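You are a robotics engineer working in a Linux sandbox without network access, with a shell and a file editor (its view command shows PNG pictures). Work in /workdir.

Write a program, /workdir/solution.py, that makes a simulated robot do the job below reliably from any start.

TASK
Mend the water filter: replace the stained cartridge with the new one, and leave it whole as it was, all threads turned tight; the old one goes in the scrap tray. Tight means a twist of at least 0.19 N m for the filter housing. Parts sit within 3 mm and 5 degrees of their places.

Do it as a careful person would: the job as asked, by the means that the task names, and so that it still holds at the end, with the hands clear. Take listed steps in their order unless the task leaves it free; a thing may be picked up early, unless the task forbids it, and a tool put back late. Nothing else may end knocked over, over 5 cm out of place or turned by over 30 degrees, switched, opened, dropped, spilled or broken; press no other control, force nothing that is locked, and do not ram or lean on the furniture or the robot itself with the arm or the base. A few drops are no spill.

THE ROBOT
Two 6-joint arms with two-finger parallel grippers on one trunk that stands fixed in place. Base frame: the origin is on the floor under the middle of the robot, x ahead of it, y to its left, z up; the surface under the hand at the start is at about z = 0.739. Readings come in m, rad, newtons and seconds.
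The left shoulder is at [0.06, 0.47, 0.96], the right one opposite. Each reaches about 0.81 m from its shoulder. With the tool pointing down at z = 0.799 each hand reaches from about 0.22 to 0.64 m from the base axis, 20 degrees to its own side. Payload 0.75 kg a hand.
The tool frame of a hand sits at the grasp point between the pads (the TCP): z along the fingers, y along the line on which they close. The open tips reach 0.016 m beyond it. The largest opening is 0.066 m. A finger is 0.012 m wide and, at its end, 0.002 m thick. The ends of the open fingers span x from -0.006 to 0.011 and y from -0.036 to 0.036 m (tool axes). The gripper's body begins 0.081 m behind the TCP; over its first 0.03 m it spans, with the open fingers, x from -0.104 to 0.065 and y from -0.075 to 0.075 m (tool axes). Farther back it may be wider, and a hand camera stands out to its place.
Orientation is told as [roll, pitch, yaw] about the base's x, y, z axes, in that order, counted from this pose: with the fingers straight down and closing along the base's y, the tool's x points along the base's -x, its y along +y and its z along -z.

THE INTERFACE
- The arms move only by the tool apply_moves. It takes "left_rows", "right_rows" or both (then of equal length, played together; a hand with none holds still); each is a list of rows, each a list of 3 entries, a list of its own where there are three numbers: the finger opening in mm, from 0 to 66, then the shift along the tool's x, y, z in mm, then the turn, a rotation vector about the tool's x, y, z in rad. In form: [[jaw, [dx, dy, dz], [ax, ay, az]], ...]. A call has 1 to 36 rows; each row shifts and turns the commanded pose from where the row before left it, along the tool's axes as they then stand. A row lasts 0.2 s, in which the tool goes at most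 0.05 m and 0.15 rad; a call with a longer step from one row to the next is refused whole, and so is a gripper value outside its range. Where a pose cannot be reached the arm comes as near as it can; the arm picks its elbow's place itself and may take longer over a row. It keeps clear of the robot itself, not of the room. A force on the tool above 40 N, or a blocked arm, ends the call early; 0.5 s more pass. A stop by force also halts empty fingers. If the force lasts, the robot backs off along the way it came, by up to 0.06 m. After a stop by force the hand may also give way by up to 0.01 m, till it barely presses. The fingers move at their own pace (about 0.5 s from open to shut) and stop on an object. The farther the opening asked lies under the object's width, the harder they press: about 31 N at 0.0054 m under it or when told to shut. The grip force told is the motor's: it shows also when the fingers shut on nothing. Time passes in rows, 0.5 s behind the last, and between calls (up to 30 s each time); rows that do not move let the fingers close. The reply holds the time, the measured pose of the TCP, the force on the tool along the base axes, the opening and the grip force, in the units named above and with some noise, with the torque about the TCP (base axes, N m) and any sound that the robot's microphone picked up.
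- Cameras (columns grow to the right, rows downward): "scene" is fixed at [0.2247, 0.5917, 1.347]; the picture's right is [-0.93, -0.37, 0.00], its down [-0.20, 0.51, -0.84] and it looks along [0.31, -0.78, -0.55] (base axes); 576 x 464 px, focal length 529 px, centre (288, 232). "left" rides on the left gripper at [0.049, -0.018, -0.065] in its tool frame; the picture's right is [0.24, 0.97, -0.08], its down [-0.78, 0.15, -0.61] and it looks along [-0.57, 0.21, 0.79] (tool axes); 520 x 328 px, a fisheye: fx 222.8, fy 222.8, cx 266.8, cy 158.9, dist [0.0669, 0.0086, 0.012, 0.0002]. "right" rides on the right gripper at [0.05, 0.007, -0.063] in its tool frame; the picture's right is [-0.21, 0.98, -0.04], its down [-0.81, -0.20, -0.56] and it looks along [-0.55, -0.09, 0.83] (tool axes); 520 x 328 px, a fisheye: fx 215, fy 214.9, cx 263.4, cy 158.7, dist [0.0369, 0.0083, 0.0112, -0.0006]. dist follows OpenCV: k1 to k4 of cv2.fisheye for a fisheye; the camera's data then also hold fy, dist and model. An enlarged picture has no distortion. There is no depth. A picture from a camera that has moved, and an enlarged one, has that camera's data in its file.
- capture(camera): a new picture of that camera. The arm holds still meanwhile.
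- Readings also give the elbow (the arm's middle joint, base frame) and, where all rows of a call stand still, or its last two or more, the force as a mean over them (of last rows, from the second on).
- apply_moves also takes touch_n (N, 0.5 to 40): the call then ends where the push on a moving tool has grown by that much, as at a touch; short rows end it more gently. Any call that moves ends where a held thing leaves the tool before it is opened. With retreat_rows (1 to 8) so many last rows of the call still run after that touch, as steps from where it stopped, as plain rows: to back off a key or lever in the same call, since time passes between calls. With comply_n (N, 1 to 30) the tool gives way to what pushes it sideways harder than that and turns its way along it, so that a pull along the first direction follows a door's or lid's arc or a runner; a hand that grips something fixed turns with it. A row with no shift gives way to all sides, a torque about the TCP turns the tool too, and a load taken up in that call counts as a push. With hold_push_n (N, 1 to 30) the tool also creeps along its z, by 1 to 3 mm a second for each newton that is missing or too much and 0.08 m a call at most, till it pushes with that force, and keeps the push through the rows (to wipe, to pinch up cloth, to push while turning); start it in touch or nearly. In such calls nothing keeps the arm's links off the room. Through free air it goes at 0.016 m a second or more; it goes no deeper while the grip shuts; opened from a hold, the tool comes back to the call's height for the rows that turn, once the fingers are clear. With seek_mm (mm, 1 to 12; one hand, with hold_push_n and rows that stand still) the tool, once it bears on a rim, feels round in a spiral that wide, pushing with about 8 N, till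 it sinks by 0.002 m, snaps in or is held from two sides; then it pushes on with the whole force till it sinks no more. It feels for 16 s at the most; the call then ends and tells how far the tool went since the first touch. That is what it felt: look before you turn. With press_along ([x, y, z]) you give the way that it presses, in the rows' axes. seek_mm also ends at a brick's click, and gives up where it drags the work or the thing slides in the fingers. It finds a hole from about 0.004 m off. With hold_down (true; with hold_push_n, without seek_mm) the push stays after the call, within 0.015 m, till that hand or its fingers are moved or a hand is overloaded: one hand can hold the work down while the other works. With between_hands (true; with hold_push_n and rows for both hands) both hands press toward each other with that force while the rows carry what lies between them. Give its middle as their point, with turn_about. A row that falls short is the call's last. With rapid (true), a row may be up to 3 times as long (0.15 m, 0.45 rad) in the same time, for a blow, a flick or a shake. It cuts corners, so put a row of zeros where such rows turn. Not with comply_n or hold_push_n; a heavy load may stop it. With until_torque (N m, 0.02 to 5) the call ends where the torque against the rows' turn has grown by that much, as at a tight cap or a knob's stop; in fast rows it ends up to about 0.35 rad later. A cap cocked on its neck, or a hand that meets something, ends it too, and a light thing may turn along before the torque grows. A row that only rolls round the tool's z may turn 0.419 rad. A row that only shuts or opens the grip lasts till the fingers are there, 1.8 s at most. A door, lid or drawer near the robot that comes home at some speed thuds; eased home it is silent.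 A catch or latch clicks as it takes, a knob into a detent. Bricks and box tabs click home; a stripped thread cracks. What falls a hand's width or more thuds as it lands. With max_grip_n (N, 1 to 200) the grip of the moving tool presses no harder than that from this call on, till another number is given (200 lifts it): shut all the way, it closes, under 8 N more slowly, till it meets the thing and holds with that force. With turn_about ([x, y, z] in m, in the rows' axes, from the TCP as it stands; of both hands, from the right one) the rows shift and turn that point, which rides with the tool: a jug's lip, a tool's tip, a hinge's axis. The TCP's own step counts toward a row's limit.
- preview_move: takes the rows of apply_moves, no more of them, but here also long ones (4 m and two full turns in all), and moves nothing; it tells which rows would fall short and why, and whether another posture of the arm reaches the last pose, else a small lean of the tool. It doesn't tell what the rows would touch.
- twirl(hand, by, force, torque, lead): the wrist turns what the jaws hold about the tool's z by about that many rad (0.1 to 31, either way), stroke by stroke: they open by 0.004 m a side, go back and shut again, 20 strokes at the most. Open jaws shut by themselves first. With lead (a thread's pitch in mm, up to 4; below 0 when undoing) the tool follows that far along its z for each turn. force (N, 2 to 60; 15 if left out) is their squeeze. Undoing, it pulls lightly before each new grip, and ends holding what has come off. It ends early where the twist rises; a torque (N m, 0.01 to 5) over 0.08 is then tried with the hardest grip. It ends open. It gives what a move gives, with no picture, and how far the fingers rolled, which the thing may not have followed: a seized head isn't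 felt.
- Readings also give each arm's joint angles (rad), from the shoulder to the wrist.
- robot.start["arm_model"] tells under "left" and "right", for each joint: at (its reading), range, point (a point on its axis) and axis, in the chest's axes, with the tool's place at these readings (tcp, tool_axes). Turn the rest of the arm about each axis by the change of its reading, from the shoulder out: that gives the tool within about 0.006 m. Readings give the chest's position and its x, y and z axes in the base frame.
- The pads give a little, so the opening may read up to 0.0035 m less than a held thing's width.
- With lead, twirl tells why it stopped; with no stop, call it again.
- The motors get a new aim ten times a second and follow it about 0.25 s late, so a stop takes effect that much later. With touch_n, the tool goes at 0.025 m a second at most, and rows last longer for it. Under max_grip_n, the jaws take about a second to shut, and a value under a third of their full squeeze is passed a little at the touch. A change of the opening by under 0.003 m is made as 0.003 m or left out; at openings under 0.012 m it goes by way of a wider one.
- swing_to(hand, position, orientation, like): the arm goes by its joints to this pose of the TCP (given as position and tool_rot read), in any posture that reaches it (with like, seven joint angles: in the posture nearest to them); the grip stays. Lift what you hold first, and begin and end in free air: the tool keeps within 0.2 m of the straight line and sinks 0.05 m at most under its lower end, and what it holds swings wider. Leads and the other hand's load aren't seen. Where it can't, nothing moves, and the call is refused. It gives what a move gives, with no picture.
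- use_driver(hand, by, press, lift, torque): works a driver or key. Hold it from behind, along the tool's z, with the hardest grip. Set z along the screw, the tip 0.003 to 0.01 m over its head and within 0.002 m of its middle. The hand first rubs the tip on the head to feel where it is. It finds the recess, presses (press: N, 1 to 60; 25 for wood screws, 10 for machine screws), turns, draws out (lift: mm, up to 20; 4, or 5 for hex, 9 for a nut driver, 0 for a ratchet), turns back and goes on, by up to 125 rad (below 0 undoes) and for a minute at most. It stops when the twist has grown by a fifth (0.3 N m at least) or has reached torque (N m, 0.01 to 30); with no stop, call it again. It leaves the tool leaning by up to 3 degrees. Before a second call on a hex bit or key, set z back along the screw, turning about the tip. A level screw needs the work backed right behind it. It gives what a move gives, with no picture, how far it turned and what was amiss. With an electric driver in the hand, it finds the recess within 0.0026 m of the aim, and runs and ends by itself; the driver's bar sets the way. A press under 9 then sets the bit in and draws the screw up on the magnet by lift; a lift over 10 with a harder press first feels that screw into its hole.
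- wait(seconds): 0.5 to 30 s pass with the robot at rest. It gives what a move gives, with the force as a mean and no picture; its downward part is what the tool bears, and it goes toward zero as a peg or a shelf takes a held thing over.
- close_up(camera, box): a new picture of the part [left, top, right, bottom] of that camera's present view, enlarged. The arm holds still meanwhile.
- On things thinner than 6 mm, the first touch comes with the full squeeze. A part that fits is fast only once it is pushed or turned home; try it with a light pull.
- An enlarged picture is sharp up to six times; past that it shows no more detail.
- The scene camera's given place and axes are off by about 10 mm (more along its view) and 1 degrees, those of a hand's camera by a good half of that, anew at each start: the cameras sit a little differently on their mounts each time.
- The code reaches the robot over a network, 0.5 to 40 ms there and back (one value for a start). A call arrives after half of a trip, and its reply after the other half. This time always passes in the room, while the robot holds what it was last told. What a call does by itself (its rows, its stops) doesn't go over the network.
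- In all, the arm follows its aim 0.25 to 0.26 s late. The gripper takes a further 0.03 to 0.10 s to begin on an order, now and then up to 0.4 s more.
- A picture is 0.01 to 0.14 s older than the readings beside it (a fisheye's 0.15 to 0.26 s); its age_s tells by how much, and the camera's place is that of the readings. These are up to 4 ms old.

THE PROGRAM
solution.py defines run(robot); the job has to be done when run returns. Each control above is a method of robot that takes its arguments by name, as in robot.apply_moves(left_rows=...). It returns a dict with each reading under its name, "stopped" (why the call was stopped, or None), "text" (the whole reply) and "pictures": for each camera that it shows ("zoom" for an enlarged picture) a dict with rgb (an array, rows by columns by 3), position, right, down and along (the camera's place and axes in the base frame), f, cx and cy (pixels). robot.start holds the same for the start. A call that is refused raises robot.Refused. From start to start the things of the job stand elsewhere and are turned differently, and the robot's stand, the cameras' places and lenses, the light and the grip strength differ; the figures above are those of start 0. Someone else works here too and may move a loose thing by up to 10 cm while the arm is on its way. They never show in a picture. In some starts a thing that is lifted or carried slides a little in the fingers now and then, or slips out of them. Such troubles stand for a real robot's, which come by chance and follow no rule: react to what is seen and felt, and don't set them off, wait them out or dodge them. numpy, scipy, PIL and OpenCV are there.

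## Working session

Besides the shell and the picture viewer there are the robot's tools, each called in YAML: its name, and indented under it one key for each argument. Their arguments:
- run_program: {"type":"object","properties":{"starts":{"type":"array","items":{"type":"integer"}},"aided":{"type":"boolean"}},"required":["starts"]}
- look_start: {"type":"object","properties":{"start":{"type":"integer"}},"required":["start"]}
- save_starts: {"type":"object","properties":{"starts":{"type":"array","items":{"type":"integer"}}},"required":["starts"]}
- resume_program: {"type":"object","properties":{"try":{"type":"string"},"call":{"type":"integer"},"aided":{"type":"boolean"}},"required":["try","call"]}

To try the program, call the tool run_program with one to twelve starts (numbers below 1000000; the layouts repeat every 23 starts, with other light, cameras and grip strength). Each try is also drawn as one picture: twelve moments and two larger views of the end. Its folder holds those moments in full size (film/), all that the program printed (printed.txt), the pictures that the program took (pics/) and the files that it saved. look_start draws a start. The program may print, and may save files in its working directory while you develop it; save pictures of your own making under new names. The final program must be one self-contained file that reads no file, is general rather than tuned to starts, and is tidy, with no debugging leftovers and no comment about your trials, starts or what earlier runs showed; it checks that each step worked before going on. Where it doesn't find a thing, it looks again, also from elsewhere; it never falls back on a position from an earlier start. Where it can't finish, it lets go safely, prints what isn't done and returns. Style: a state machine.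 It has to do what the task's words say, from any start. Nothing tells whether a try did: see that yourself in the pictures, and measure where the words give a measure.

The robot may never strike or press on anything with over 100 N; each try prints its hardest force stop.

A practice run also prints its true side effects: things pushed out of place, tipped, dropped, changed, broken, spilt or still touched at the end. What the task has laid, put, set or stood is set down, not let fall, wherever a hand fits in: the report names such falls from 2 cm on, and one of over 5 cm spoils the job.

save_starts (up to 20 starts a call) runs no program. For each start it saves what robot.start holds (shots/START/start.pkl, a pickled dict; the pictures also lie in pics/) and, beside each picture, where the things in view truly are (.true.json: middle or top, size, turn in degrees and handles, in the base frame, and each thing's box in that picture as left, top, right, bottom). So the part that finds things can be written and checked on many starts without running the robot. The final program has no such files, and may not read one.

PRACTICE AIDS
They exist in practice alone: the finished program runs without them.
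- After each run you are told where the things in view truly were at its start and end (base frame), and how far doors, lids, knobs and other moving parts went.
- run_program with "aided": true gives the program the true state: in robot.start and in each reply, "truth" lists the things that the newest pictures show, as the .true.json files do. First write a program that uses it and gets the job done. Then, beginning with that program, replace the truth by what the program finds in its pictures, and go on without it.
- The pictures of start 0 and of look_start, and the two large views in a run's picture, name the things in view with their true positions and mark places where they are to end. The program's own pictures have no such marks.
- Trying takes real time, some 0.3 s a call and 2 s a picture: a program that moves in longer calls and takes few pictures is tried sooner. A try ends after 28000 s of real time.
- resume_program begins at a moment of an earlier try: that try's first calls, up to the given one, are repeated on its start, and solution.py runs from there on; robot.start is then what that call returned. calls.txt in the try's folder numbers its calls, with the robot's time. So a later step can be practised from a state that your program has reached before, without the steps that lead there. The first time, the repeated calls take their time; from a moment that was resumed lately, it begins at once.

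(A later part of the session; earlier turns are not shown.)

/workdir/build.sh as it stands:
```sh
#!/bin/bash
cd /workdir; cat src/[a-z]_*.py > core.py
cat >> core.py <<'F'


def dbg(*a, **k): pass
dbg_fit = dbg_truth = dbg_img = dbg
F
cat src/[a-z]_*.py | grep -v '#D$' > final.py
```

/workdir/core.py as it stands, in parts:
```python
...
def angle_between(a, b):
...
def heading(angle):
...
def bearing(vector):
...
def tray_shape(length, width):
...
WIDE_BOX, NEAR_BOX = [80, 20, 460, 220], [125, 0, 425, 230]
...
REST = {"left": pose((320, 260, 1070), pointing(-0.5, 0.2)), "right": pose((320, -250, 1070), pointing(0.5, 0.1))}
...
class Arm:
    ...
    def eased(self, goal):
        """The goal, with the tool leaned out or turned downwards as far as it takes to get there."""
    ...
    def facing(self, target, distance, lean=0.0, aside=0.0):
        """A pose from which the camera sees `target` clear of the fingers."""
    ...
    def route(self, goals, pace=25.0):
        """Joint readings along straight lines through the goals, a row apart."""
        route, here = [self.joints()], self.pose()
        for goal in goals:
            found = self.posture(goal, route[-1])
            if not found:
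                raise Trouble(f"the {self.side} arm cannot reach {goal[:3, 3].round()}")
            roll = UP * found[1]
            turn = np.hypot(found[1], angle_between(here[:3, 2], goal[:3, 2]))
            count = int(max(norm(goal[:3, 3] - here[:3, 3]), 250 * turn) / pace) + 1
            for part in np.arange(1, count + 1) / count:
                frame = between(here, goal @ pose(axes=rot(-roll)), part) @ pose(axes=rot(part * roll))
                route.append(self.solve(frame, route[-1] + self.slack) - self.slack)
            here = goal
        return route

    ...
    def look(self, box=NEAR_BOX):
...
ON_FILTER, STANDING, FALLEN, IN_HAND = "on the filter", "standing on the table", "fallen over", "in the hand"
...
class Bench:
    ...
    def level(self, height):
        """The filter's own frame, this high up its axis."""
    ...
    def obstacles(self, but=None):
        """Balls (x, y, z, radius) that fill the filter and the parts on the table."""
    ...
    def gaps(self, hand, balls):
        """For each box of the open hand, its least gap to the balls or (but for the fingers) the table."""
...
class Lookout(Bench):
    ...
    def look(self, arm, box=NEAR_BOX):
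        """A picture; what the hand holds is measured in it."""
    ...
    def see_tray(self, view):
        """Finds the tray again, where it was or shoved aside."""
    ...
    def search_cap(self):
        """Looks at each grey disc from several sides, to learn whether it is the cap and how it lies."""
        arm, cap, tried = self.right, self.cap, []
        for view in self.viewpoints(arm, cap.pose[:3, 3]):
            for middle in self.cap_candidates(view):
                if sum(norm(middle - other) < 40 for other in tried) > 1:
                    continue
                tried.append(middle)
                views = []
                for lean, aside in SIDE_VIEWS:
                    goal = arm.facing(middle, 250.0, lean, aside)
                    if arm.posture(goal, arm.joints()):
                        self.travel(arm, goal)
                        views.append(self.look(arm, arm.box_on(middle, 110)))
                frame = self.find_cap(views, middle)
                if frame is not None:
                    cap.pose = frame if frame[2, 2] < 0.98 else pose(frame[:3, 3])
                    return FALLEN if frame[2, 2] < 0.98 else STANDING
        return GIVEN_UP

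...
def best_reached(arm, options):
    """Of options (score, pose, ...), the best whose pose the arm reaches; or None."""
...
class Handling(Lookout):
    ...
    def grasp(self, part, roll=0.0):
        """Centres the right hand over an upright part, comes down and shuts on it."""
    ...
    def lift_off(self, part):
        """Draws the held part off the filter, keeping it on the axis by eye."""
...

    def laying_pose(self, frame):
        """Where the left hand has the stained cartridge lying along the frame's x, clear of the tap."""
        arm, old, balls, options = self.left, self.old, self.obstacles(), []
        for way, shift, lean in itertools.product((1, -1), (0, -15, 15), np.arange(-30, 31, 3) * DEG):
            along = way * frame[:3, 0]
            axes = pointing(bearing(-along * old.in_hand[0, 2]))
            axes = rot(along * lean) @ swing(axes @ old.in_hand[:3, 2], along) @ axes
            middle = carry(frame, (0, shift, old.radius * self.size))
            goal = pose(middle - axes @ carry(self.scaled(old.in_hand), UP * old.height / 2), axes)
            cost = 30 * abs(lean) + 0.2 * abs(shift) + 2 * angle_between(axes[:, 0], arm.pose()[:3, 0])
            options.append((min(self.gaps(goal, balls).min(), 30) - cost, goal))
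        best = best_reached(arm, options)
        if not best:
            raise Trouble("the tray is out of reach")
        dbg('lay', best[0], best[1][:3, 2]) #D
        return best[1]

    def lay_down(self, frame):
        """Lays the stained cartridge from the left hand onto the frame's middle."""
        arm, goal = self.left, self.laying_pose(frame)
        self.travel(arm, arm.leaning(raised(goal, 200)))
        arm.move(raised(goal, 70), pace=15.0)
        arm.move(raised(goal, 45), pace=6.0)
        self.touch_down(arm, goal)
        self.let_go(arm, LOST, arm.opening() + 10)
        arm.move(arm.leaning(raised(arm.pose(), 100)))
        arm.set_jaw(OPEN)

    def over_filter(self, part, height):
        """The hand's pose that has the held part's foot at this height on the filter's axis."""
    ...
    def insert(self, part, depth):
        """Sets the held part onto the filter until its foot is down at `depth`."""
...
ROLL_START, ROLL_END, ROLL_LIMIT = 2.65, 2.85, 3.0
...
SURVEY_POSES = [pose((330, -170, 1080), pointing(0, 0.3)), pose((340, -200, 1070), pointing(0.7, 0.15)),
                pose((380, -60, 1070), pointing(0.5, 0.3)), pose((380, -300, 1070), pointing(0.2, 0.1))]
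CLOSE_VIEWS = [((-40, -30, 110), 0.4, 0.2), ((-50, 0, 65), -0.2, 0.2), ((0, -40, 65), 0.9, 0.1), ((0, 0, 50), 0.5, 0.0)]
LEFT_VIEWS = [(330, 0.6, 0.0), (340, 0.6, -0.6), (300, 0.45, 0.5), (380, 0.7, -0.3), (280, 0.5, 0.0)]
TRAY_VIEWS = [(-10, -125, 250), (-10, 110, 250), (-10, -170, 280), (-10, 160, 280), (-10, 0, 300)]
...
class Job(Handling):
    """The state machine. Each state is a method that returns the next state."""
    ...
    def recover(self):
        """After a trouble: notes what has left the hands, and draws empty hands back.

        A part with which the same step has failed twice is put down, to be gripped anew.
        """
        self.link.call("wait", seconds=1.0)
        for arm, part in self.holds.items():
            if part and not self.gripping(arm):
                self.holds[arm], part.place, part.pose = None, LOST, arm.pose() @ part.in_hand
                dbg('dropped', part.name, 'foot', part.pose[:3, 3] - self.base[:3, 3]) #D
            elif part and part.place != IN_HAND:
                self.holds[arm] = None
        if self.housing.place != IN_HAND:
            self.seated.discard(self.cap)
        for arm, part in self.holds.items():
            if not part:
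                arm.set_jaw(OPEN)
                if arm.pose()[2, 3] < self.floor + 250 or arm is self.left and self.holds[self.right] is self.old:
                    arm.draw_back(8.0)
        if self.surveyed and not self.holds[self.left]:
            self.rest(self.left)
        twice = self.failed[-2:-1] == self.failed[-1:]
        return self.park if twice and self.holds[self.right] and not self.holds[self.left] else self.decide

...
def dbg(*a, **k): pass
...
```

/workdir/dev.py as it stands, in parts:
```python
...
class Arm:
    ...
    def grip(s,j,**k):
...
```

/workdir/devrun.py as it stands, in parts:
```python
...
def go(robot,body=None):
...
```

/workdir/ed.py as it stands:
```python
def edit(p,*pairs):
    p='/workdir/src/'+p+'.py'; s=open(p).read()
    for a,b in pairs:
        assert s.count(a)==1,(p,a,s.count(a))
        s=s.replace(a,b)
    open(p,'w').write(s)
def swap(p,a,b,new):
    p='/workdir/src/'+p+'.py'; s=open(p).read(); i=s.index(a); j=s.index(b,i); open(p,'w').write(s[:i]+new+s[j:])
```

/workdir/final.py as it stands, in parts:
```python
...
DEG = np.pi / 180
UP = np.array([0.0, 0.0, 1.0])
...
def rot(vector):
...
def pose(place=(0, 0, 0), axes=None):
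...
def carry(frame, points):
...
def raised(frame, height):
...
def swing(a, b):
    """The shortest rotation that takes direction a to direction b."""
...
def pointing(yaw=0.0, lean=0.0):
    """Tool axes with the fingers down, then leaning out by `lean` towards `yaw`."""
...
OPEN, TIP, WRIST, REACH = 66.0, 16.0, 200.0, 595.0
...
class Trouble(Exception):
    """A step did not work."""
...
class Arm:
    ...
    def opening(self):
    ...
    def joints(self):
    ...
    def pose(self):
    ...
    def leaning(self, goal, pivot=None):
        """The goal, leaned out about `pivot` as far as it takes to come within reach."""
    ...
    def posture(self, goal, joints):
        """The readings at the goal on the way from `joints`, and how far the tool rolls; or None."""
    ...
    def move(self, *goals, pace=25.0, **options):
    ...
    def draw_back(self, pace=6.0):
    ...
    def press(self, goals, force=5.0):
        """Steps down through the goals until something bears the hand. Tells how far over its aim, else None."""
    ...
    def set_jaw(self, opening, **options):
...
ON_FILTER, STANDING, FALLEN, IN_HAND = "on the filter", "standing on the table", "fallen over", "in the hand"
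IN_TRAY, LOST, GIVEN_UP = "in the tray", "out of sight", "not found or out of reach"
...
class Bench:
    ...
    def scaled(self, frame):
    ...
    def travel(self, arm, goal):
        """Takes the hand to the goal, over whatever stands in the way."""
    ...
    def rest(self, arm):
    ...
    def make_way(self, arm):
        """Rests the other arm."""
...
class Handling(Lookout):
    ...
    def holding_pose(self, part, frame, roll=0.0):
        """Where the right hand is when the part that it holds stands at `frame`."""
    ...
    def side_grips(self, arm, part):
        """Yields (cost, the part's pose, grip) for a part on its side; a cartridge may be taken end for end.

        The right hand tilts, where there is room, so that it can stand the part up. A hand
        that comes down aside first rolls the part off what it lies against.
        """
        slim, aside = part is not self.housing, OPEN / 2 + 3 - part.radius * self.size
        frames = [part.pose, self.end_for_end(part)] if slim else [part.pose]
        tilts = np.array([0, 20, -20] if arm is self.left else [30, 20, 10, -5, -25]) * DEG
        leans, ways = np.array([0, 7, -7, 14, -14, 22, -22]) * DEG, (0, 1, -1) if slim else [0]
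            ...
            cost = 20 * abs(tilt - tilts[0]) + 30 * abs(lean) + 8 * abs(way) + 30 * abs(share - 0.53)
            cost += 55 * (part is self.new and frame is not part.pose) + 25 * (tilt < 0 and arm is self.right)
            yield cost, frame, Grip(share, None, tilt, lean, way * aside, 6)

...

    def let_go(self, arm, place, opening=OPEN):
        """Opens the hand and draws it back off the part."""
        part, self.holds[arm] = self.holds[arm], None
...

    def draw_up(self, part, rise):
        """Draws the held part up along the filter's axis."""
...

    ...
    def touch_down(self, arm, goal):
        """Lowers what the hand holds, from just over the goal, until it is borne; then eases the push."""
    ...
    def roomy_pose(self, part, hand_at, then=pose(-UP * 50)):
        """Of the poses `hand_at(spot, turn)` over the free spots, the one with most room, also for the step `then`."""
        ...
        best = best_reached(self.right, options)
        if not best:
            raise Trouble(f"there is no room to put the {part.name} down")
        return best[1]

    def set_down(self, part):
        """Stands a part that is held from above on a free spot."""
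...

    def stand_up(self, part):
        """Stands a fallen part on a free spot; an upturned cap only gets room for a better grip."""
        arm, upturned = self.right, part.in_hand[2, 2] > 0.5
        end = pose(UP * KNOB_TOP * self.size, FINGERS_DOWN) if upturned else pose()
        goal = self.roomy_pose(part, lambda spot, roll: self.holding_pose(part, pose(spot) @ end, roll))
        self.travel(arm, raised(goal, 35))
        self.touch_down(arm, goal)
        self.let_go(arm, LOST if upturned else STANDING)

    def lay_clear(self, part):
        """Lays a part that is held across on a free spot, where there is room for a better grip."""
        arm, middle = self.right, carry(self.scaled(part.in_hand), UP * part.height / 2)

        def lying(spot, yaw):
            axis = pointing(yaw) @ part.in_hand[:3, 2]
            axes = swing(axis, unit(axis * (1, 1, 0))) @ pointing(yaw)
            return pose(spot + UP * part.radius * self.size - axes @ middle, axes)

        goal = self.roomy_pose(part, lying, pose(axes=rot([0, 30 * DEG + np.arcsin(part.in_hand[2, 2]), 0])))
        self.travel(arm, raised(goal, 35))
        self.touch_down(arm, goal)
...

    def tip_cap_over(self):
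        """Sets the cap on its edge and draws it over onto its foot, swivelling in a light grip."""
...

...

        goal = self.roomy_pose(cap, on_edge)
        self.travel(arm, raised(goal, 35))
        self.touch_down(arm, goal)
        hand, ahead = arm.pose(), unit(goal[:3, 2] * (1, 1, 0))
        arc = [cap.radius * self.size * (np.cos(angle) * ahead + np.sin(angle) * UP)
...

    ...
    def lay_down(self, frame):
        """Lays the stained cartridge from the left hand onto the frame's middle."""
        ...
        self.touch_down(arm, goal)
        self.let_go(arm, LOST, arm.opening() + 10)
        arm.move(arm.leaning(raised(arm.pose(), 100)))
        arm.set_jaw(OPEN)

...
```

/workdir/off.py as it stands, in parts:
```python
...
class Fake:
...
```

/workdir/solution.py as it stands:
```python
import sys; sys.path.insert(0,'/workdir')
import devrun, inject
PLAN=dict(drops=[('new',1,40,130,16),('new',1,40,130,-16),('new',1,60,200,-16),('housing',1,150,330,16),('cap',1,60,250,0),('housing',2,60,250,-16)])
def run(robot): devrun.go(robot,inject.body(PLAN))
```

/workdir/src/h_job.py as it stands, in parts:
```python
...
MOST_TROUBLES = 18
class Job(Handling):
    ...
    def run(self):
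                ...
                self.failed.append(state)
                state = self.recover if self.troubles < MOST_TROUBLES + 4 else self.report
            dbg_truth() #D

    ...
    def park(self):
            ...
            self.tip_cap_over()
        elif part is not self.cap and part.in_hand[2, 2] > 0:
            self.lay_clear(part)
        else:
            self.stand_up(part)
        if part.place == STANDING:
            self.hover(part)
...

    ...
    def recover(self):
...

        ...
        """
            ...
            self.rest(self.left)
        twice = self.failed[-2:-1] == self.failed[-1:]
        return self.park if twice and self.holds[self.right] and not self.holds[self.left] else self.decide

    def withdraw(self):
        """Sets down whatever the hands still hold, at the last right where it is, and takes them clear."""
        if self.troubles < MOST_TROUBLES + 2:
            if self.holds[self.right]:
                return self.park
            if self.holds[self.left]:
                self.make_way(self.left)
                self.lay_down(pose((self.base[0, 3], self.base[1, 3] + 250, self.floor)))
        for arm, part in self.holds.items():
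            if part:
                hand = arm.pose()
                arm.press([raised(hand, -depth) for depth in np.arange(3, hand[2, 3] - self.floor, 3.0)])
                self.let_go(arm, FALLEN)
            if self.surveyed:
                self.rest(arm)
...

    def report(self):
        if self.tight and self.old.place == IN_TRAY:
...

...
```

View /tmp/b.png

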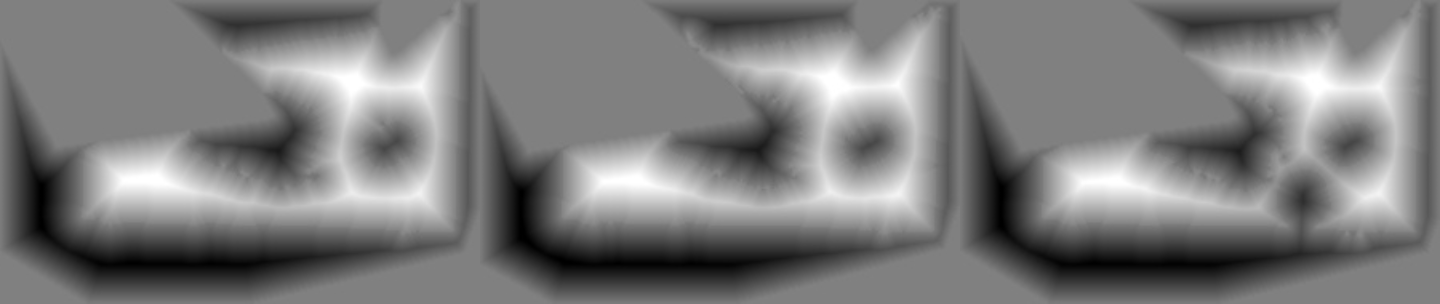

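View /workdir/runs/036_start216/film.png

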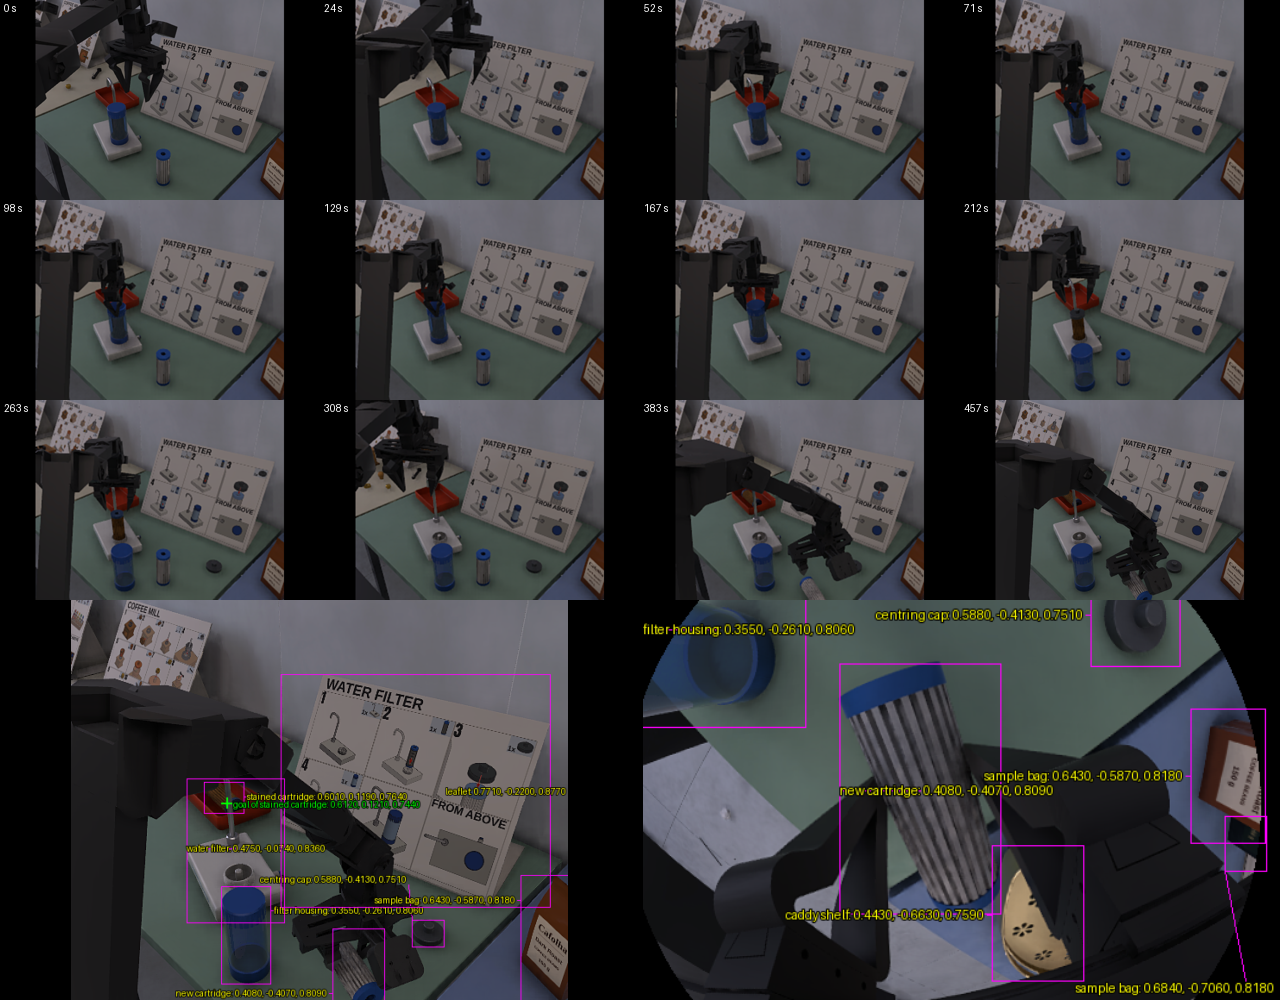

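```bash
cd /workdir && python3 - <<'E'
from ed import *
swap('g_hands','    def let_go(','    def draw_up(','''    def release(self, arm, place, opening):
        part, self.holds[arm] = self.holds[arm], None
        part.pose, part.place = arm.pose() @ part.in_hand, place
        arm.set_jaw(opening)

    def let_go(self, arm, place):
        """Opens the hand and draws it back off the part."""
        self.release(arm, place, OPEN)
        arm.draw_back()

''')
swap('g_hands','    def stand_up(','    def tip_cap_over(','''    def stand_up(self, part):
        """Stands a part that is held across on a free spot. Tells whether the grip allows that."""
        goal = self.roomy_pose(part, lambda spot, roll: self.holding_pose(part, pose(spot), roll))
        if goal is not None:
            self.bring_down(goal)
            self.let_go(self.right, STANDING)
        return goal is not None

    def lay_clear(self, part):
        """Lays a fallen part as it lay, but on a free spot with room for a better grip."""
        def lying(spot, yaw):
            axis = pointing(yaw) @ part.in_hand[:3, 2]
            hand = pose(axes=swing(axis, -UP if part is self.cap else axis * (1, 1, 0)) @ pointing(yaw))
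            body = carry(self.scaled(hand @ part.in_hand), part.body)
            return pose(spot - np.r_[body[:, :2].mean(0), body[:, 2].min()]) @ hand

        self.bring_down(self.roomy_pose(part, lying, then=pose(axes=rot([0, 40 * DEG, 0]))))
        self.let_go(self.right, LOST)

''')
edit('g_hands',
('''        if not best:
            raise Trouble(f"there is no room to put the {part.name} down")
        dbg('stand', best[0], best[1][:3, 3], self.right.posture(best[1], self.right.joints())) #D
        return best[1]
''','''        dbg('stand', best and (best[0], best[1][:3, 3], self.right.posture(best[1], self.right.joints()))) #D
        return best[1] if best else None

    def bring_down(self, goal):
        """Takes what the right hand holds to a roomy pose, and down onto the table."""
        if goal is None:
            raise Trouble(f"there is no room to put the {self.holds[self.right].name} down")
        self.travel(self.right, raised(goal, 35))
        self.touch_down(self.right, goal)
'''),
('''        goal = self.roomy_pose(cap, on_edge)
        self.travel(arm, raised(goal, 35))
        self.touch_down(arm, goal)
''','''        goal = self.roomy_pose(cap, on_edge)
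        self.bring_down(goal)
'''),
('''            cost += 55 * (part is self.new and frame is not part.pose) + 25 * (tilt < 0 and arm is self.right)
''','''            stands = tilt > 0 and share * part.height + 60 * tilt > 62
            cost += 55 * (part is self.new and frame is not part.pose) + 25 * (arm is self.right and not stands)
'''),
('''        self.let_go(arm, LOST, arm.opening() + 10)
        arm.move(arm.leaning(raised(arm.pose(), 100)))
''','''        self.release(arm, LOST, arm.opening() + 12)
        arm.move(raised(goal, 50), pace=6.0)
        arm.move(arm.leaning(raised(goal, 150)))
'''))
edit('h_job',
('''        elif part is not self.cap and part.in_hand[2, 2] > 0:
            self.lay_clear(part)
        else:
            self.stand_up(part)
''','''        elif part.in_hand[2, 2] > 0 or not self.stand_up(part):
            self.lay_clear(part)
'''),
('''        twice = self.failed[-2:-1] == self.failed[-1:]
        return self.park if twice and self.holds[self.right] and not self.holds[self.left] else self.decide
''','''        if self.failed[-2:-1] == self.failed[-1:] and self.holds[self.right] and not self.holds[self.left]:
            return self.unload if self.failed[-1] == self.park else self.park
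        return self.decide

    def unload(self):
        """Lowers what the hands hold right where it is, until it is borne, and lets go."""
        for arm, part in self.holds.items():
            if part:
                hand = arm.pose()
                arm.press([raised(hand, -depth) for depth in np.arange(3, hand[2, 3] - self.floor, 3.0)])
                self.let_go(arm, LOST)
        return self.decide
'''))
swap('h_job','    def withdraw(','    def report(','''    def withdraw(self):
        """Sets down whatever the hands still hold, and takes them clear."""
        if any(self.holds.values()) and self.troubles >= MOST_TROUBLES + 2:
            return self.unload
        if self.holds[self.right]:
            return self.park
        if self.holds[self.left]:
            self.make_way(self.left)
            self.lay_down(pose((self.base[0, 3], self.base[1, 3] + 250, self.floor)))
        for arm in self.holds if self.surveyed else []:
            self.rest(arm)
        return self.report

''')
edit('h_job',('MOST_TROUBLES + 4 else','MOST_TROUBLES + 6 else'))
E
./build.sh; sed -n '/    def run(self)/,/def decide/p' src/h_job.py; awk 'length>120{print FILENAME": "FNR": "$0}' final.py
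```

```text
    def run(self):
        state = self.decide
        while state:
            dbg('\n==', state.__name__, self.link.readings['t']) if state != self.decide else 0 #D
            try:
                state = state()
            except (Trouble, ValueError, cv2.error) as trouble:
                print(f"{state.__name__}: {trouble}")
                dbg('Trouble', trouble if isinstance(trouble, Trouble) else __import__('traceback').format_exc()) #D
                self.troubles += 1
                self.failed.append(state)
                state = self.recover if self.troubles < MOST_TROUBLES + 6 else self.report
            dbg_truth() #D

    def decide(self):
final.py: 1255:         square = pose(carry(self.scaled(frame), UP * part.height * grip.share), np.c_[-axis, side, np.cross(side, axis)])
```

```bash
cd /workdir && python3 - <<'E'
from ed import *
edit('g_hands',
('''        square = pose(carry(self.scaled(frame), UP * part.height * grip.share), np.c_[-axis, side, np.cross(side, axis)])
''','''        place = carry(self.scaled(frame), UP * part.height * grip.share)
        square = pose(place, np.c_[-axis, side, np.cross(side, axis)])
'''))
edit('d_arm',('cannot reach {goal[:3, 3].round()}"','cannot reach its goal"'))
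edit('h_job',('self.failed.append(state)','self.failed.append((state, str(trouble)))'),
('self.failed[-1] == self.park','self.failed[-1][0] == self.park'),
('A part with which the same step has failed twice is put down','A part with which the same trouble has come twice is put down'))
E
./build.sh; cat > injsol.py <<'E'
import sys; sys.path.insert(0,'/workdir')
import devrun, inject
PLAN=dict(drops=[('new',1,40,130,16),('new',1,60,160,-16),('cap',1,60,250,40),('cap',2,60,250,-40)],until='fit_housing')
def run(robot): devrun.go(robot,inject.body(PLAN))
E
cp injsol.py solution.py
```

```text
(no output)
```

run_program:
  starts: [216,231,232,233,234,235,236,237]
  aided: true

```text
start 216: the program ran to its end; ended at 973 s after 635 calls; force stops 0; side effects: none; picture: runs/037_start216/film.png
truly, at the start (base frame, m): new cartridge middle [0.44, -0.335, 0.794], turned 145.0 degrees; centring cap middle [0.447, -0.127, 0.885], turned -110.0 degrees; filter housing middle [0.447, -0.127, 0.839], turned -110.0 degrees; stained cartridge middle [0.447, -0.127, 0.827], turned -110.0 degrees; scrap top [0.628, 0.116, 0.744], turned -100.0 degrees; water filter middle [0.475, -0.074, 0.836], turned -110.0 degrees
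truly, at the end (base frame, m): new cartridge middle [0.447, -0.127, 0.827], turned -166.0 degrees; centring cap middle [0.447, -0.127, 0.885], turned 75.0 degrees; filter housing middle [0.356, -0.261, 0.806], turned 106.0 degrees; stained cartridge middle [0.613, 0.117, 0.764], turned -10.0 degrees; scrap top [0.618, 0.119, 0.744], turned -100.0 degrees; water filter middle [0.475, -0.074, 0.836], turned -110.0 degrees; leaflet middle [0.781, -0.217, 0.877], turned -78.0 degrees; scrap tray middle [0.618, 0.119, 0.757], turned -100.0 degrees; thrust collar middle [0.48, 0.457, 0.745], turned -79.0 degrees
fit_cap: INJECTED drop of cap after 157 mm
fit_cap: the centring cap is not seen where it was
take_fallen: the centring cap is not seen where it was
take_fallen: the centring cap is not seen where it was
REACHED

start 231: the program ran to its end; ended at 494 s after 355 calls; force stops 0; side effects: none; picture: runs/037_start231/film.png
truly, at the start (base frame, m): new cartridge middle [0.459, -0.201, 0.796], turned -101.0 degrees; filter housing middle [0.463, -0.073, 0.842], turned -92.0 degrees; stained cartridge middle [0.463, -0.073, 0.83], turned -92.0 degrees; scrap top [0.447, 0.217, 0.746], turned -90.0 degrees; scrap tray middle [0.447, 0.217, 0.76], turned -90.0 degrees; water filter middle [0.474, -0.012, 0.839], turned -92.0 degrees
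truly, at the end (base frame, m): new cartridge middle [0.461, -0.075, 0.83], turned -91.0 degrees; centring cap middle [0.462, -0.075, 0.889], turned -92.0 degrees; filter housing middle [0.556, -0.304, 0.808], turned 102.0 degrees; stained cartridge middle [0.433, 0.21, 0.766], turned -1.0 degrees; scrap top [0.447, 0.217, 0.746], turned -90.0 degrees; water filter middle [0.474, -0.015, 0.839], turned -94.0 degrees; leaflet middle [0.735, -0.042, 0.864], turned -95.0 degrees; scrap tray middle [0.447, 0.217, 0.76], turned -90.0 degrees; top nut middle [0.439, 0.468, 0.751], turned -78.0 degrees; thrust collar middle [0.45, 0.539, 0.747], turned -39.0 degrees
fit_cap: INJECTED drop of cap after 188 mm
REACHED

start 232: the program ran to its end; ended at 445 s after 330 calls; force stops 0; side effects: none; picture: runs/037_start232/film.png
truly, at the start (base frame, m): new cartridge middle [0.56, -0.259, 0.792], turned -85.0 degrees; filter housing middle [0.45, -0.118, 0.838], turned -67.0 degrees; stained cartridge middle [0.45, -0.118, 0.826], turned -67.0 degrees; scrap top [0.432, 0.159, 0.741], turned -95.0 degrees; water filter middle [0.434, -0.058, 0.835], turned -67.0 degrees; scrap tray middle [0.432, 0.159, 0.754], turned -95.0 degrees
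truly, at the end (base frame, m): new cartridge middle [0.45, -0.118, 0.826], turned -62.0 degrees; centring cap middle [0.45, -0.117, 0.884], turned -69.0 degrees; filter housing middle [0.312, -0.197, 0.804], turned 161.0 degrees; stained cartridge middle [0.422, 0.163, 0.761], turned -5.0 degrees; scrap top [0.432, 0.159, 0.741], turned -95.0 degrees; water filter middle [0.434, -0.058, 0.835], turned -67.0 degrees; leaflet middle [0.747, -0.154, 0.869], turned -87.0 degrees; scrap tray middle [0.432, 0.159, 0.754], turned -95.0 degrees; top nut middle [0.378, 0.392, 0.746], turned -107.0 degrees; crank grip middle [0.428, 0.457, 0.755], turned -120.0 degrees; thrust collar middle [0.354, 0.514, 0.742], turned -145.0 degrees
fit_new: INJECTED drop of new after 41 mm
REACHED

start 233: the program ran to its end; ended at 625 s after 395 calls; force stops 0; side effects: none; picture: runs/037_start233/film.png
truly, at the start (base frame, m): new cartridge middle [0.281, -0.22, 0.786], turned -78.0 degrees; centring cap middle [0.371, -0.132, 0.876], turned -92.0 degrees; filter housing middle [0.371, -0.132, 0.831], turned -92.0 degrees; stained cartridge middle [0.371, -0.132, 0.819], turned -92.0 degrees; scrap top [0.489, 0.16, 0.737], turned -81.0 degrees; water filter middle [0.381, -0.073, 0.828], turned -92.0 degrees; scrap tray middle [0.489, 0.16, 0.751], turned -81.0 degrees; leaflet middle [0.613, -0.211, 0.858], turned -88.0 degrees; sample bag middle [0.481, -0.574, 0.821]
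truly, at the end (base frame, m): new cartridge middle [0.371, -0.132, 0.819], turned -80.0 degrees; centring cap middle [0.371, -0.131, 0.876], turned 177.0 degrees; filter housing middle [0.442, -0.271, 0.798], turned 105.0 degrees; stained cartridge middle [0.486, 0.158, 0.756], turned 9.0 degrees; scrap top [0.489, 0.16, 0.737], turned -81.0 degrees; water filter middle [0.381, -0.073, 0.828], turned -92.0 degrees; leaflet middle [0.613, -0.211, 0.858], turned -88.0 degrees; scrap tray middle [0.489, 0.16, 0.751], turned -81.0 degrees; top nut middle [0.456, 0.4, 0.741], turned -82.0 degrees; thrust collar middle [0.378, 0.448, 0.738], turned -84.0 degrees; crank grip middle [0.5, 0.492, 0.752], turned -98.0 degrees
park: INJECTED drop of cap after 87 mm
park: the right arm was stopped: stopped in row 8 (right hand): the held thing left the tool; the commanded pose is now the measured one
REACHED

start 234: the program ran to its end; ended at 454 s after 343 calls; force stops 0; side effects: none; picture: runs/037_start234/film.png
truly, at the start (base frame, m): new cartridge middle [0.551, -0.317, 0.797], turned -87.0 degrees; filter housing middle [0.43, -0.136, 0.847], turned -104.0 degrees; stained cartridge middle [0.43, -0.136, 0.833], turned -104.0 degrees; scrap top [0.546, 0.155, 0.742], turned -92.0 degrees; water filter middle [0.455, -0.074, 0.843], turned -104.0 degrees; sample bag middle [0.554, -0.589, 0.817]; scrap tray middle [0.546, 0.155, 0.756], turned -92.0 degrees
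truly, at the end (base frame, m): new cartridge middle [0.43, -0.136, 0.833], turned -63.0 degrees; centring cap middle [0.43, -0.136, 0.897], turned -105.0 degrees; filter housing middle [0.438, -0.36, 0.81], turned 93.0 degrees; stained cartridge middle [0.535, 0.151, 0.764], turned -2.0 degrees; scrap top [0.546, 0.155, 0.742], turned -92.0 degrees; water filter middle [0.455, -0.074, 0.843], turned -104.0 degrees; scrap tray middle [0.546, 0.155, 0.756], turned -92.0 degrees; leaflet middle [0.779, -0.044, 0.866], turned -97.0 degrees; thrust collar middle [0.475, 0.477, 0.743], turned -125.0 degrees; top nut middle [0.539, 0.444, 0.747], turned -51.0 degrees
fit_new: INJECTED drop of new after 106 mm
REACHED

start 235: the program ran to its end; ended at 593 s after 401 calls; force stops 0; side effects: none; picture: runs/037_start235/film.png
truly, at the start (base frame, m): new cartridge middle [0.459, -0.221, 0.79], turned 56.0 degrees; filter housing middle [0.382, -0.095, 0.839], turned -102.0 degrees; stained cartridge middle [0.382, -0.095, 0.826], turned -102.0 degrees; scrap top [0.443, 0.188, 0.735], turned -79.0 degrees; water filter middle [0.405, -0.033, 0.835], turned -102.0 degrees; scrap tray middle [0.443, 0.188, 0.748], turned -79.0 degrees; leaflet middle [0.666, 0.066, 0.866], turned -93.0 degrees; sample bag middle [0.568, -0.5, 0.818]
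truly, at the end (base frame, m): new cartridge middle [0.383, -0.094, 0.826], turned 73.0 degrees; centring cap middle [0.383, -0.094, 0.888], turned -78.0 degrees; filter housing middle [0.55, -0.314, 0.802], turned 89.0 degrees; stained cartridge middle [0.438, 0.184, 0.757], turned 11.0 degrees; scrap top [0.443, 0.188, 0.735], turned -79.0 degrees; water filter middle [0.405, -0.033, 0.835], turned -102.0 degrees; leaflet middle [0.666, 0.066, 0.866], turned -93.0 degrees; scrap tray middle [0.443, 0.188, 0.748], turned -79.0 degrees; top nut middle [0.324, 0.479, 0.741], turned -67.0 degrees; thrust collar middle [0.321, 0.538, 0.737], turned -76.0 degrees
fit_cap: INJECTED drop of cap after 184 mm
REACHED

start 236: the program ran to its end; ended at 439 s after 332 calls; force stops 0; side effects: none; picture: runs/037_start236/film.png
truly, at the start (base frame, m): new cartridge middle [0.42, -0.335, 0.789], turned -47.0 degrees; filter housing middle [0.458, -0.097, 0.834], turned -90.0 degrees; stained cartridge middle [0.458, -0.097, 0.822], turned -90.0 degrees; scrap top [0.62, 0.22, 0.74], turned -95.0 degrees; water filter middle [0.466, -0.038, 0.831], turned -90.0 degrees; sample bag middle [0.597, -0.535, 0.817]; scrap tray middle [0.62, 0.22, 0.753], turned -95.0 degrees; leaflet middle [0.7, -0.127, 0.863], turned -76.0 degrees
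truly, at the end (base frame, m): new cartridge middle [0.458, -0.097, 0.822], turned -25.0 degrees; centring cap middle [0.458, -0.097, 0.879], turned -87.0 degrees; filter housing middle [0.526, -0.255, 0.801], turned 106.0 degrees; stained cartridge middle [0.618, 0.216, 0.759], turned -5.0 degrees; scrap top [0.62, 0.22, 0.74], turned -95.0 degrees; water filter middle [0.466, -0.038, 0.831], turned -90.0 degrees; leaflet middle [0.7, -0.127, 0.863], turned -76.0 degrees; scrap tray middle [0.62, 0.22, 0.753], turned -95.0 degrees; crank grip middle [0.526, 0.47, 0.755], turned -114.0 degrees
fit_new: INJECTED drop of new after 119 mm
REACHED

start 237: the program ran to its end; ended at 424 s after 321 calls; force stops 0; side effects: none; picture: runs/037_start237/film.png
truly, at the start (base frame, m): new cartridge middle [0.457, -0.209, 0.792], turned 117.0 degrees; filter housing middle [0.414, -0.119, 0.836], turned -86.0 degrees; stained cartridge middle [0.414, -0.119, 0.824], turned -86.0 degrees; scrap top [0.497, 0.196, 0.744], turned -82.0 degrees; water filter middle [0.417, -0.06, 0.833], turned -86.0 degrees; scrap tray middle [0.497, 0.196, 0.758], turned -82.0 degrees
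truly, at the end (base frame, m): new cartridge middle [0.414, -0.119, 0.824], turned 130.0 degrees; centring cap middle [0.414, -0.118, 0.88], turned -86.0 degrees; filter housing middle [0.521, -0.329, 0.803], turned 110.0 degrees; stained cartridge middle [0.493, 0.195, 0.764], turned 8.0 degrees; scrap top [0.497, 0.196, 0.744], turned -82.0 degrees; water filter middle [0.417, -0.06, 0.833], turned -86.0 degrees; leaflet middle [0.717, 0.037, 0.882], turned -83.0 degrees; scrap tray middle [0.497, 0.196, 0.758], turned -82.0 degrees; top nut middle [0.438, 0.416, 0.749], turned -59.0 degrees; thrust collar middle [0.413, 0.509, 0.745], turned -60.0 degrees
fit_new: INJECTED drop of new after 43 mm
REACHED
```

```bash
cd /workdir && cat > t2.py <<'E'
from off import *
import core
F=Fake('037_start216'); J=Job(F); J.size=1.0; J.floor=742.
class Ideal(Arm):
    def joints(s): return s.q.copy()
    def follow(s,route,relax=False,**o):
        for q in route:
            if (np.clip(q,*s.limits)!=q).any(): s.bad=1
        s.q=route[-1].copy()
    def set_jaw(s,*a,**k): pass
    def press(s,goals,force=5): s.move(goals[5]); return 4.
    def opening(s): return 40.
    def roll(s,a,**k): s.q[5]+=a
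for a in (J.left,J.right):
    q=a.posture(REST[a.side],a.joints())[0]; a.__class__=Ideal; a.q=a.q0=q; a.mount=pose((50,0,-64))
J.base=pose((440,-120,742),rot(-UP*np.pi/2)); J.tray_shape=tray_shape(170,125)
for p in J.parts: p.place=IN_HAND
old=J.old; arm=J.left
axes=pointing(80*DEG,-30*DEG); hand=pose((400,85,1000),axes)
old.in_hand=pose((-46,0,5),swing(UP,np.array([1.,0,0])))
def trial(x,y,yaw):
    arm.q=arm.posture(hand,arm.q0)[0]; arm.bad=0; J.holds[arm]=old; J.tray=pose((x,y,742),rot(UP*yaw*DEG))
    try: g=J.laying_pose(J.tray)
    except Trouble: return ' --'
    try:
        axes = pointing(bearing(-g[:3, 0]))
        goals = [arm.leaning(pose(J.tray[:3, 3] - axes @ view, axes), J.tray[:3, 3]) for view in TRAY_VIEWS]
        for goal in sorted(goals[:2], key=arm.stretch) + goals[2:]: J.travel(arm,goal)
    except Trouble: return ' vv'
    try: J.lay_down(raised(J.tray,4)); J.rest(arm)
    except Trouble: return ' ll'
    return '%2d'%(angle_between(g[:3,2],-UP)/DEG)+' !'[arm.bad]
if __name__=='__main__':
  for x in (330,400,480,560,620,650,680,720):
    print(x,' | '.join(''.join(trial(x,y,yaw) for yaw in (70,90,110)) for y in (60,110,160,240,320)),flush=True)
E
time python3 t2.py
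```

```text
330  0  0  vv |  0  0  vv |  0  0  vv |  0  0  vv |  0  0  0 
400 29 24  vv | 18 21  vv |  0  0  0  |  0  0  0  |  0  0  0 
480 29 29 26  |  0  0 14  |  0  0  0  |  0  0  0  |  0  0  0 
560 18 18  -- |  9  9  9  |  0  0  0  |  0  0  0  |  0  0  0 
620 29  -- -- | 24 24  -- | 12 12 24  |  6  6  6  |  0  0  0 
650  -- -- -- | 29  -- -- | 24 24  -- |  9  9 12  |  3  6  6 
680  -- -- -- |  -- -- -- | 29  -- -- | 18 24 26  | 12 14 12 
720  -- -- -- |  -- -- -- |  -- -- -- |  -- -- -- | 24 24 29 
real	0m27.655s
user	0m27.429s
sys	0m0.206s
```

```bash
cd /workdir && python3 - <<'E'
from ed import *
swap('g_hands','    def laying_pose(','        best = best_reached(arm, options)\n        if not best:\n            raise Trouble("the tray','''    def laying_pose(self, frame):
        """Where the left hand has the stained cartridge lying about along the frame's x, clear of the tap."""
        arm, old, balls, options = self.left, self.old, self.obstacles(), []
        skews, leans = np.array([0, 24, -24]) * DEG, np.arange(-48, 49, 4) * DEG
        for way, skew, shift, lean in itertools.product((1, -1), skews, (0, -12, 12), leans):
            along = way * frame[:3, :3] @ heading(skew)
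            axes = pointing(bearing(-along * old.in_hand[0, 2]))
            axes = rot(along * lean) @ swing(axes @ old.in_hand[:3, 2], along) @ axes
            middle = carry(frame, (0, shift * (skew == 0), old.radius * self.size))
            goal = pose(middle - axes @ carry(self.scaled(old.in_hand), UP * old.height / 2), axes)
            cost = 30 * abs(lean) + 8 * abs(skew) + 0.2 * abs(shift) + 2 * angle_between(axes[:, 0], hand[:3, 0])
            options.append((min(self.gaps(goal, balls).min(), 30) - cost, goal))
''')
edit('g_hands',('''        arm, old, balls, options = self.left, self.old, self.obstacles(), []
''','''        arm, hand, old, balls, options = self.left, self.left.pose(), self.old, self.obstacles(), []
'''))
edit('h_job',
('''            self.travel(arm, goal)
            if self.see_tray(self.look(arm, WIDE_BOX)):
                break
''','''            if arm.posture(goal, arm.joints()):
                self.travel(arm, goal)
                if self.see_tray(self.look(arm, WIDE_BOX)):
                    break
'''))
E
./build.sh; sed -i 's/goals\[2:\]: J.travel(arm,goal)/goals[2:]: arm.posture(goal,arm.joints()) and J.travel(arm,goal)/' t2.py; time python3 t2.py
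```

```text
330  0  0  0  |  0  0  0  |  0  0  0  |  0  0  0  |  0  0  0 
400 27 24  ll | 20 24  ll |  0  0  0  |  0  0  0  |  0  0  0 
480 32 32 15  |  0  0 36  |  0  0  0  |  0  0  0  |  0  0  0 
560 19 20 24  | 11  8 12  |  0  0  0  |  0  0  0  |  0  0  0 
620 39 36  -- | 24 24 28  | 16 20 20  |  8  8  7  |  0  0  0 
650 48  -- -- | 32 36 44  | 24 24 28  | 16 16 20  |  8  8  7 
680  -- -- -- | 43  -- -- | 32 36 40  | 24 24 24  | 16 16 20 
720  -- -- -- |  -- -- -- |  -- -- -- | 32 36 40  | 27 24 28 
real	0m53.504s
user	0m53.394s
sys	0m0.120s
```

```bash
cd /workdir && python3 - <<'E'
from ed import *
edit('g_hands',('arm.leaning(raised(goal, 200))','arm.eased(raised(goal, 200))'),('arm.leaning(raised(goal, 150))','arm.eased(raised(goal, 150))'))
E
./build.sh; cat > t3.py <<'E'
from t2 import *
print([trial(400,y,110) for y in (60,110)])
R,L=J.right,J.left
J.holds[L]=None
def tr(f):
    R.bad=L.bad=0
    try: f()
    except Trouble as e: return 'X'
    return '!' if R.bad or L.bad else '.'
J.look=lambda *a,**k:None; J.sight=lambda *a:None; J.check_grip=lambda *a:None
def wf():
    p=J.holds[R]; p.pose=R.pose()@p.in_hand; return True
J.watch_filter=wf
def survey():
    for g in SURVEY_POSES[:1]: R.move(g)
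    for shift,yaw,lean in CLOSE_VIEWS:
        top=np.r_[J.base[:2,3],J.floor+163*J.size]; R.move(R.leaning(pose(top+shift,pointing(yaw,lean))))
    J.travel(R,R.facing(J.base[:3,3]+(-20,-140,0),320.))
def lsurvey():
    for v in LEFT_VIEWS: L.move(L.facing(J.level(60)[:3,3],*v))
    J.rest(L)
def unscrew():
    J.grasp(J.housing,ROLL_START); J.lean=angle_between(R.pose()[:3,2],-UP)/DEG; R.roll(-5.5); J.let_go(R,ON_FILTER); J.grasp(J.housing,-ROLL_END); R.roll(5.7); J.let_go(R,ON_FILTER)
def lift(p):
    def f():
        J.grasp(p); J.lift_off(p); J.lean2=max(J.lean2,angle_between(R.pose()[:3,2],-UP)/DEG); J.travel(R,J.over_filter(p,p.entry+35))
        J.travel(R,raised(J.holding_pose(p,pose((380,-350,742))),35)); J.let_go(R,IN_HAND)
    return f
for size in (0.94,1.12):
  for x in (300,340,380,420,460,490,520):
    row=[]
    for y in (-220,-150,-100,-60,-30,0):
        J.size=size; J.floor=750; J.base=pose((x,y,750),rot(-UP*np.pi/2)); R.q=R.q0.copy(); L.q=L.q0.copy(); J.holds[R]=None; J.lean=J.lean2=0
        for p in J.parts: p.place=ON_FILTER; p.pose=None
        J.new.place=IN_HAND
        s=''.join(tr(f) for f in (survey,lsurvey,unscrew,lift(J.housing),lift(J.cap),lift(J.old)))
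        row.append(f'{s} {J.lean:2.0f} {J.lean2:2.0f}')
    print(size,x,' | '.join(row),flush=True)
E
time python3 t3.py
```

```text
['32 ', ' ll']
0.94 300 ......  0  0 | ......  0  0 | ......  0  0 | ......  0  0 | ......  0  0 | ......  0  0
0.94 340 ......  0  0 | ......  0  0 | ......  0  0 | ......  0  0 | ......  0  0 | ......  0  3
0.94 380 ......  0  0 | ......  0  0 | ......  0  0 | ......  0  0 | ......  0  2 | ......  0  7
0.94 420 ......  0  0 | ......  0  0 | ......  0  0 | ......  0  3 | ......  0  7 | ......  4 12
0.94 460 ......  0  0 | ......  0  0 | ......  0  2 | ......  0  8 | ......  5 13 | ...... 11 19
0.94 490 ......  0  0 | ......  0  1 | ......  0  6 | ......  4 13 | ...... 10 19 | ...... 16 24
0.94 520 ......  0  0 | ......  0  5 | ......  3 12 | ...... 10 19 | ...... 16 24 | ...... 22 30
1.12 300 ......  0  0 | ......  0  0 | ......  0  0 | ......  0  0 | ......  0  0 | ......  0  4
1.12 340 ......  0  0 | ......  0  0 | ......  0  0 | ......  0  0 | ......  0  3 | ......  0  7
1.12 380 ......  0  0 | ......  0  0 | ......  0  0 | ......  0  3 | ......  0  7 | ......  0 11
1.12 420 ......  0  0 | ......  0  0 | ......  0  2 | ......  0  7 | ......  0 11 | ......  6 17
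1.12 460 ......  0  0 | ......  0  2 | ......  0  7 | ......  0 12 | ......  7 18 | ...... 13 24
1.12 490 ......  0  0 | ......  0  6 | ......  0 11 | ......  7 18 | ...... 12 23 | ...... 18 29
1.12 520 ......  0  4 | ......  0 10 | ......  5 17 | ...... 12 23 | ...... 18 29 | ...... 24 34
real	0m45.258s
user	0m45.091s
sys	0m0.172s
```

```bash
cd /workdir && ./build.sh && wc -l src/*.py final.py && awk 'length>120' final.py | head && cat build.sh devsol.py && ls runs | tail -20
```

```text
    85 src/a_geom.py
    83 src/b_shapes.py
   310 src/c_vision.py
   278 src/d_arm.py
    38 src/e_calib.py
   447 src/f_cell.py
   340 src/g_hands.py
   393 src/h_job.py
  1928 final.py
  3902 total
#!/bin/bash
cd /workdir; cat src/[a-z]_*.py > core.py
cat >> core.py <<'F'


def dbg(*a, **k): pass
dbg_fit = dbg_truth = dbg_img = dbg
F
cat src/[a-z]_*.py | grep -v '#D$' > final.py
import sys; sys.path.insert(0,'/workdir')
import devrun
def run(robot): devrun.go(robot)
035_start208
035_start209
036_start210
036_start211
036_start212
036_start213
036_start214
036_start215
036_start216
036_start217
036_start218
036_start230
037_start216
037_start231
037_start232
037_start233
037_start234
037_start235
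037_start236
037_start237
```

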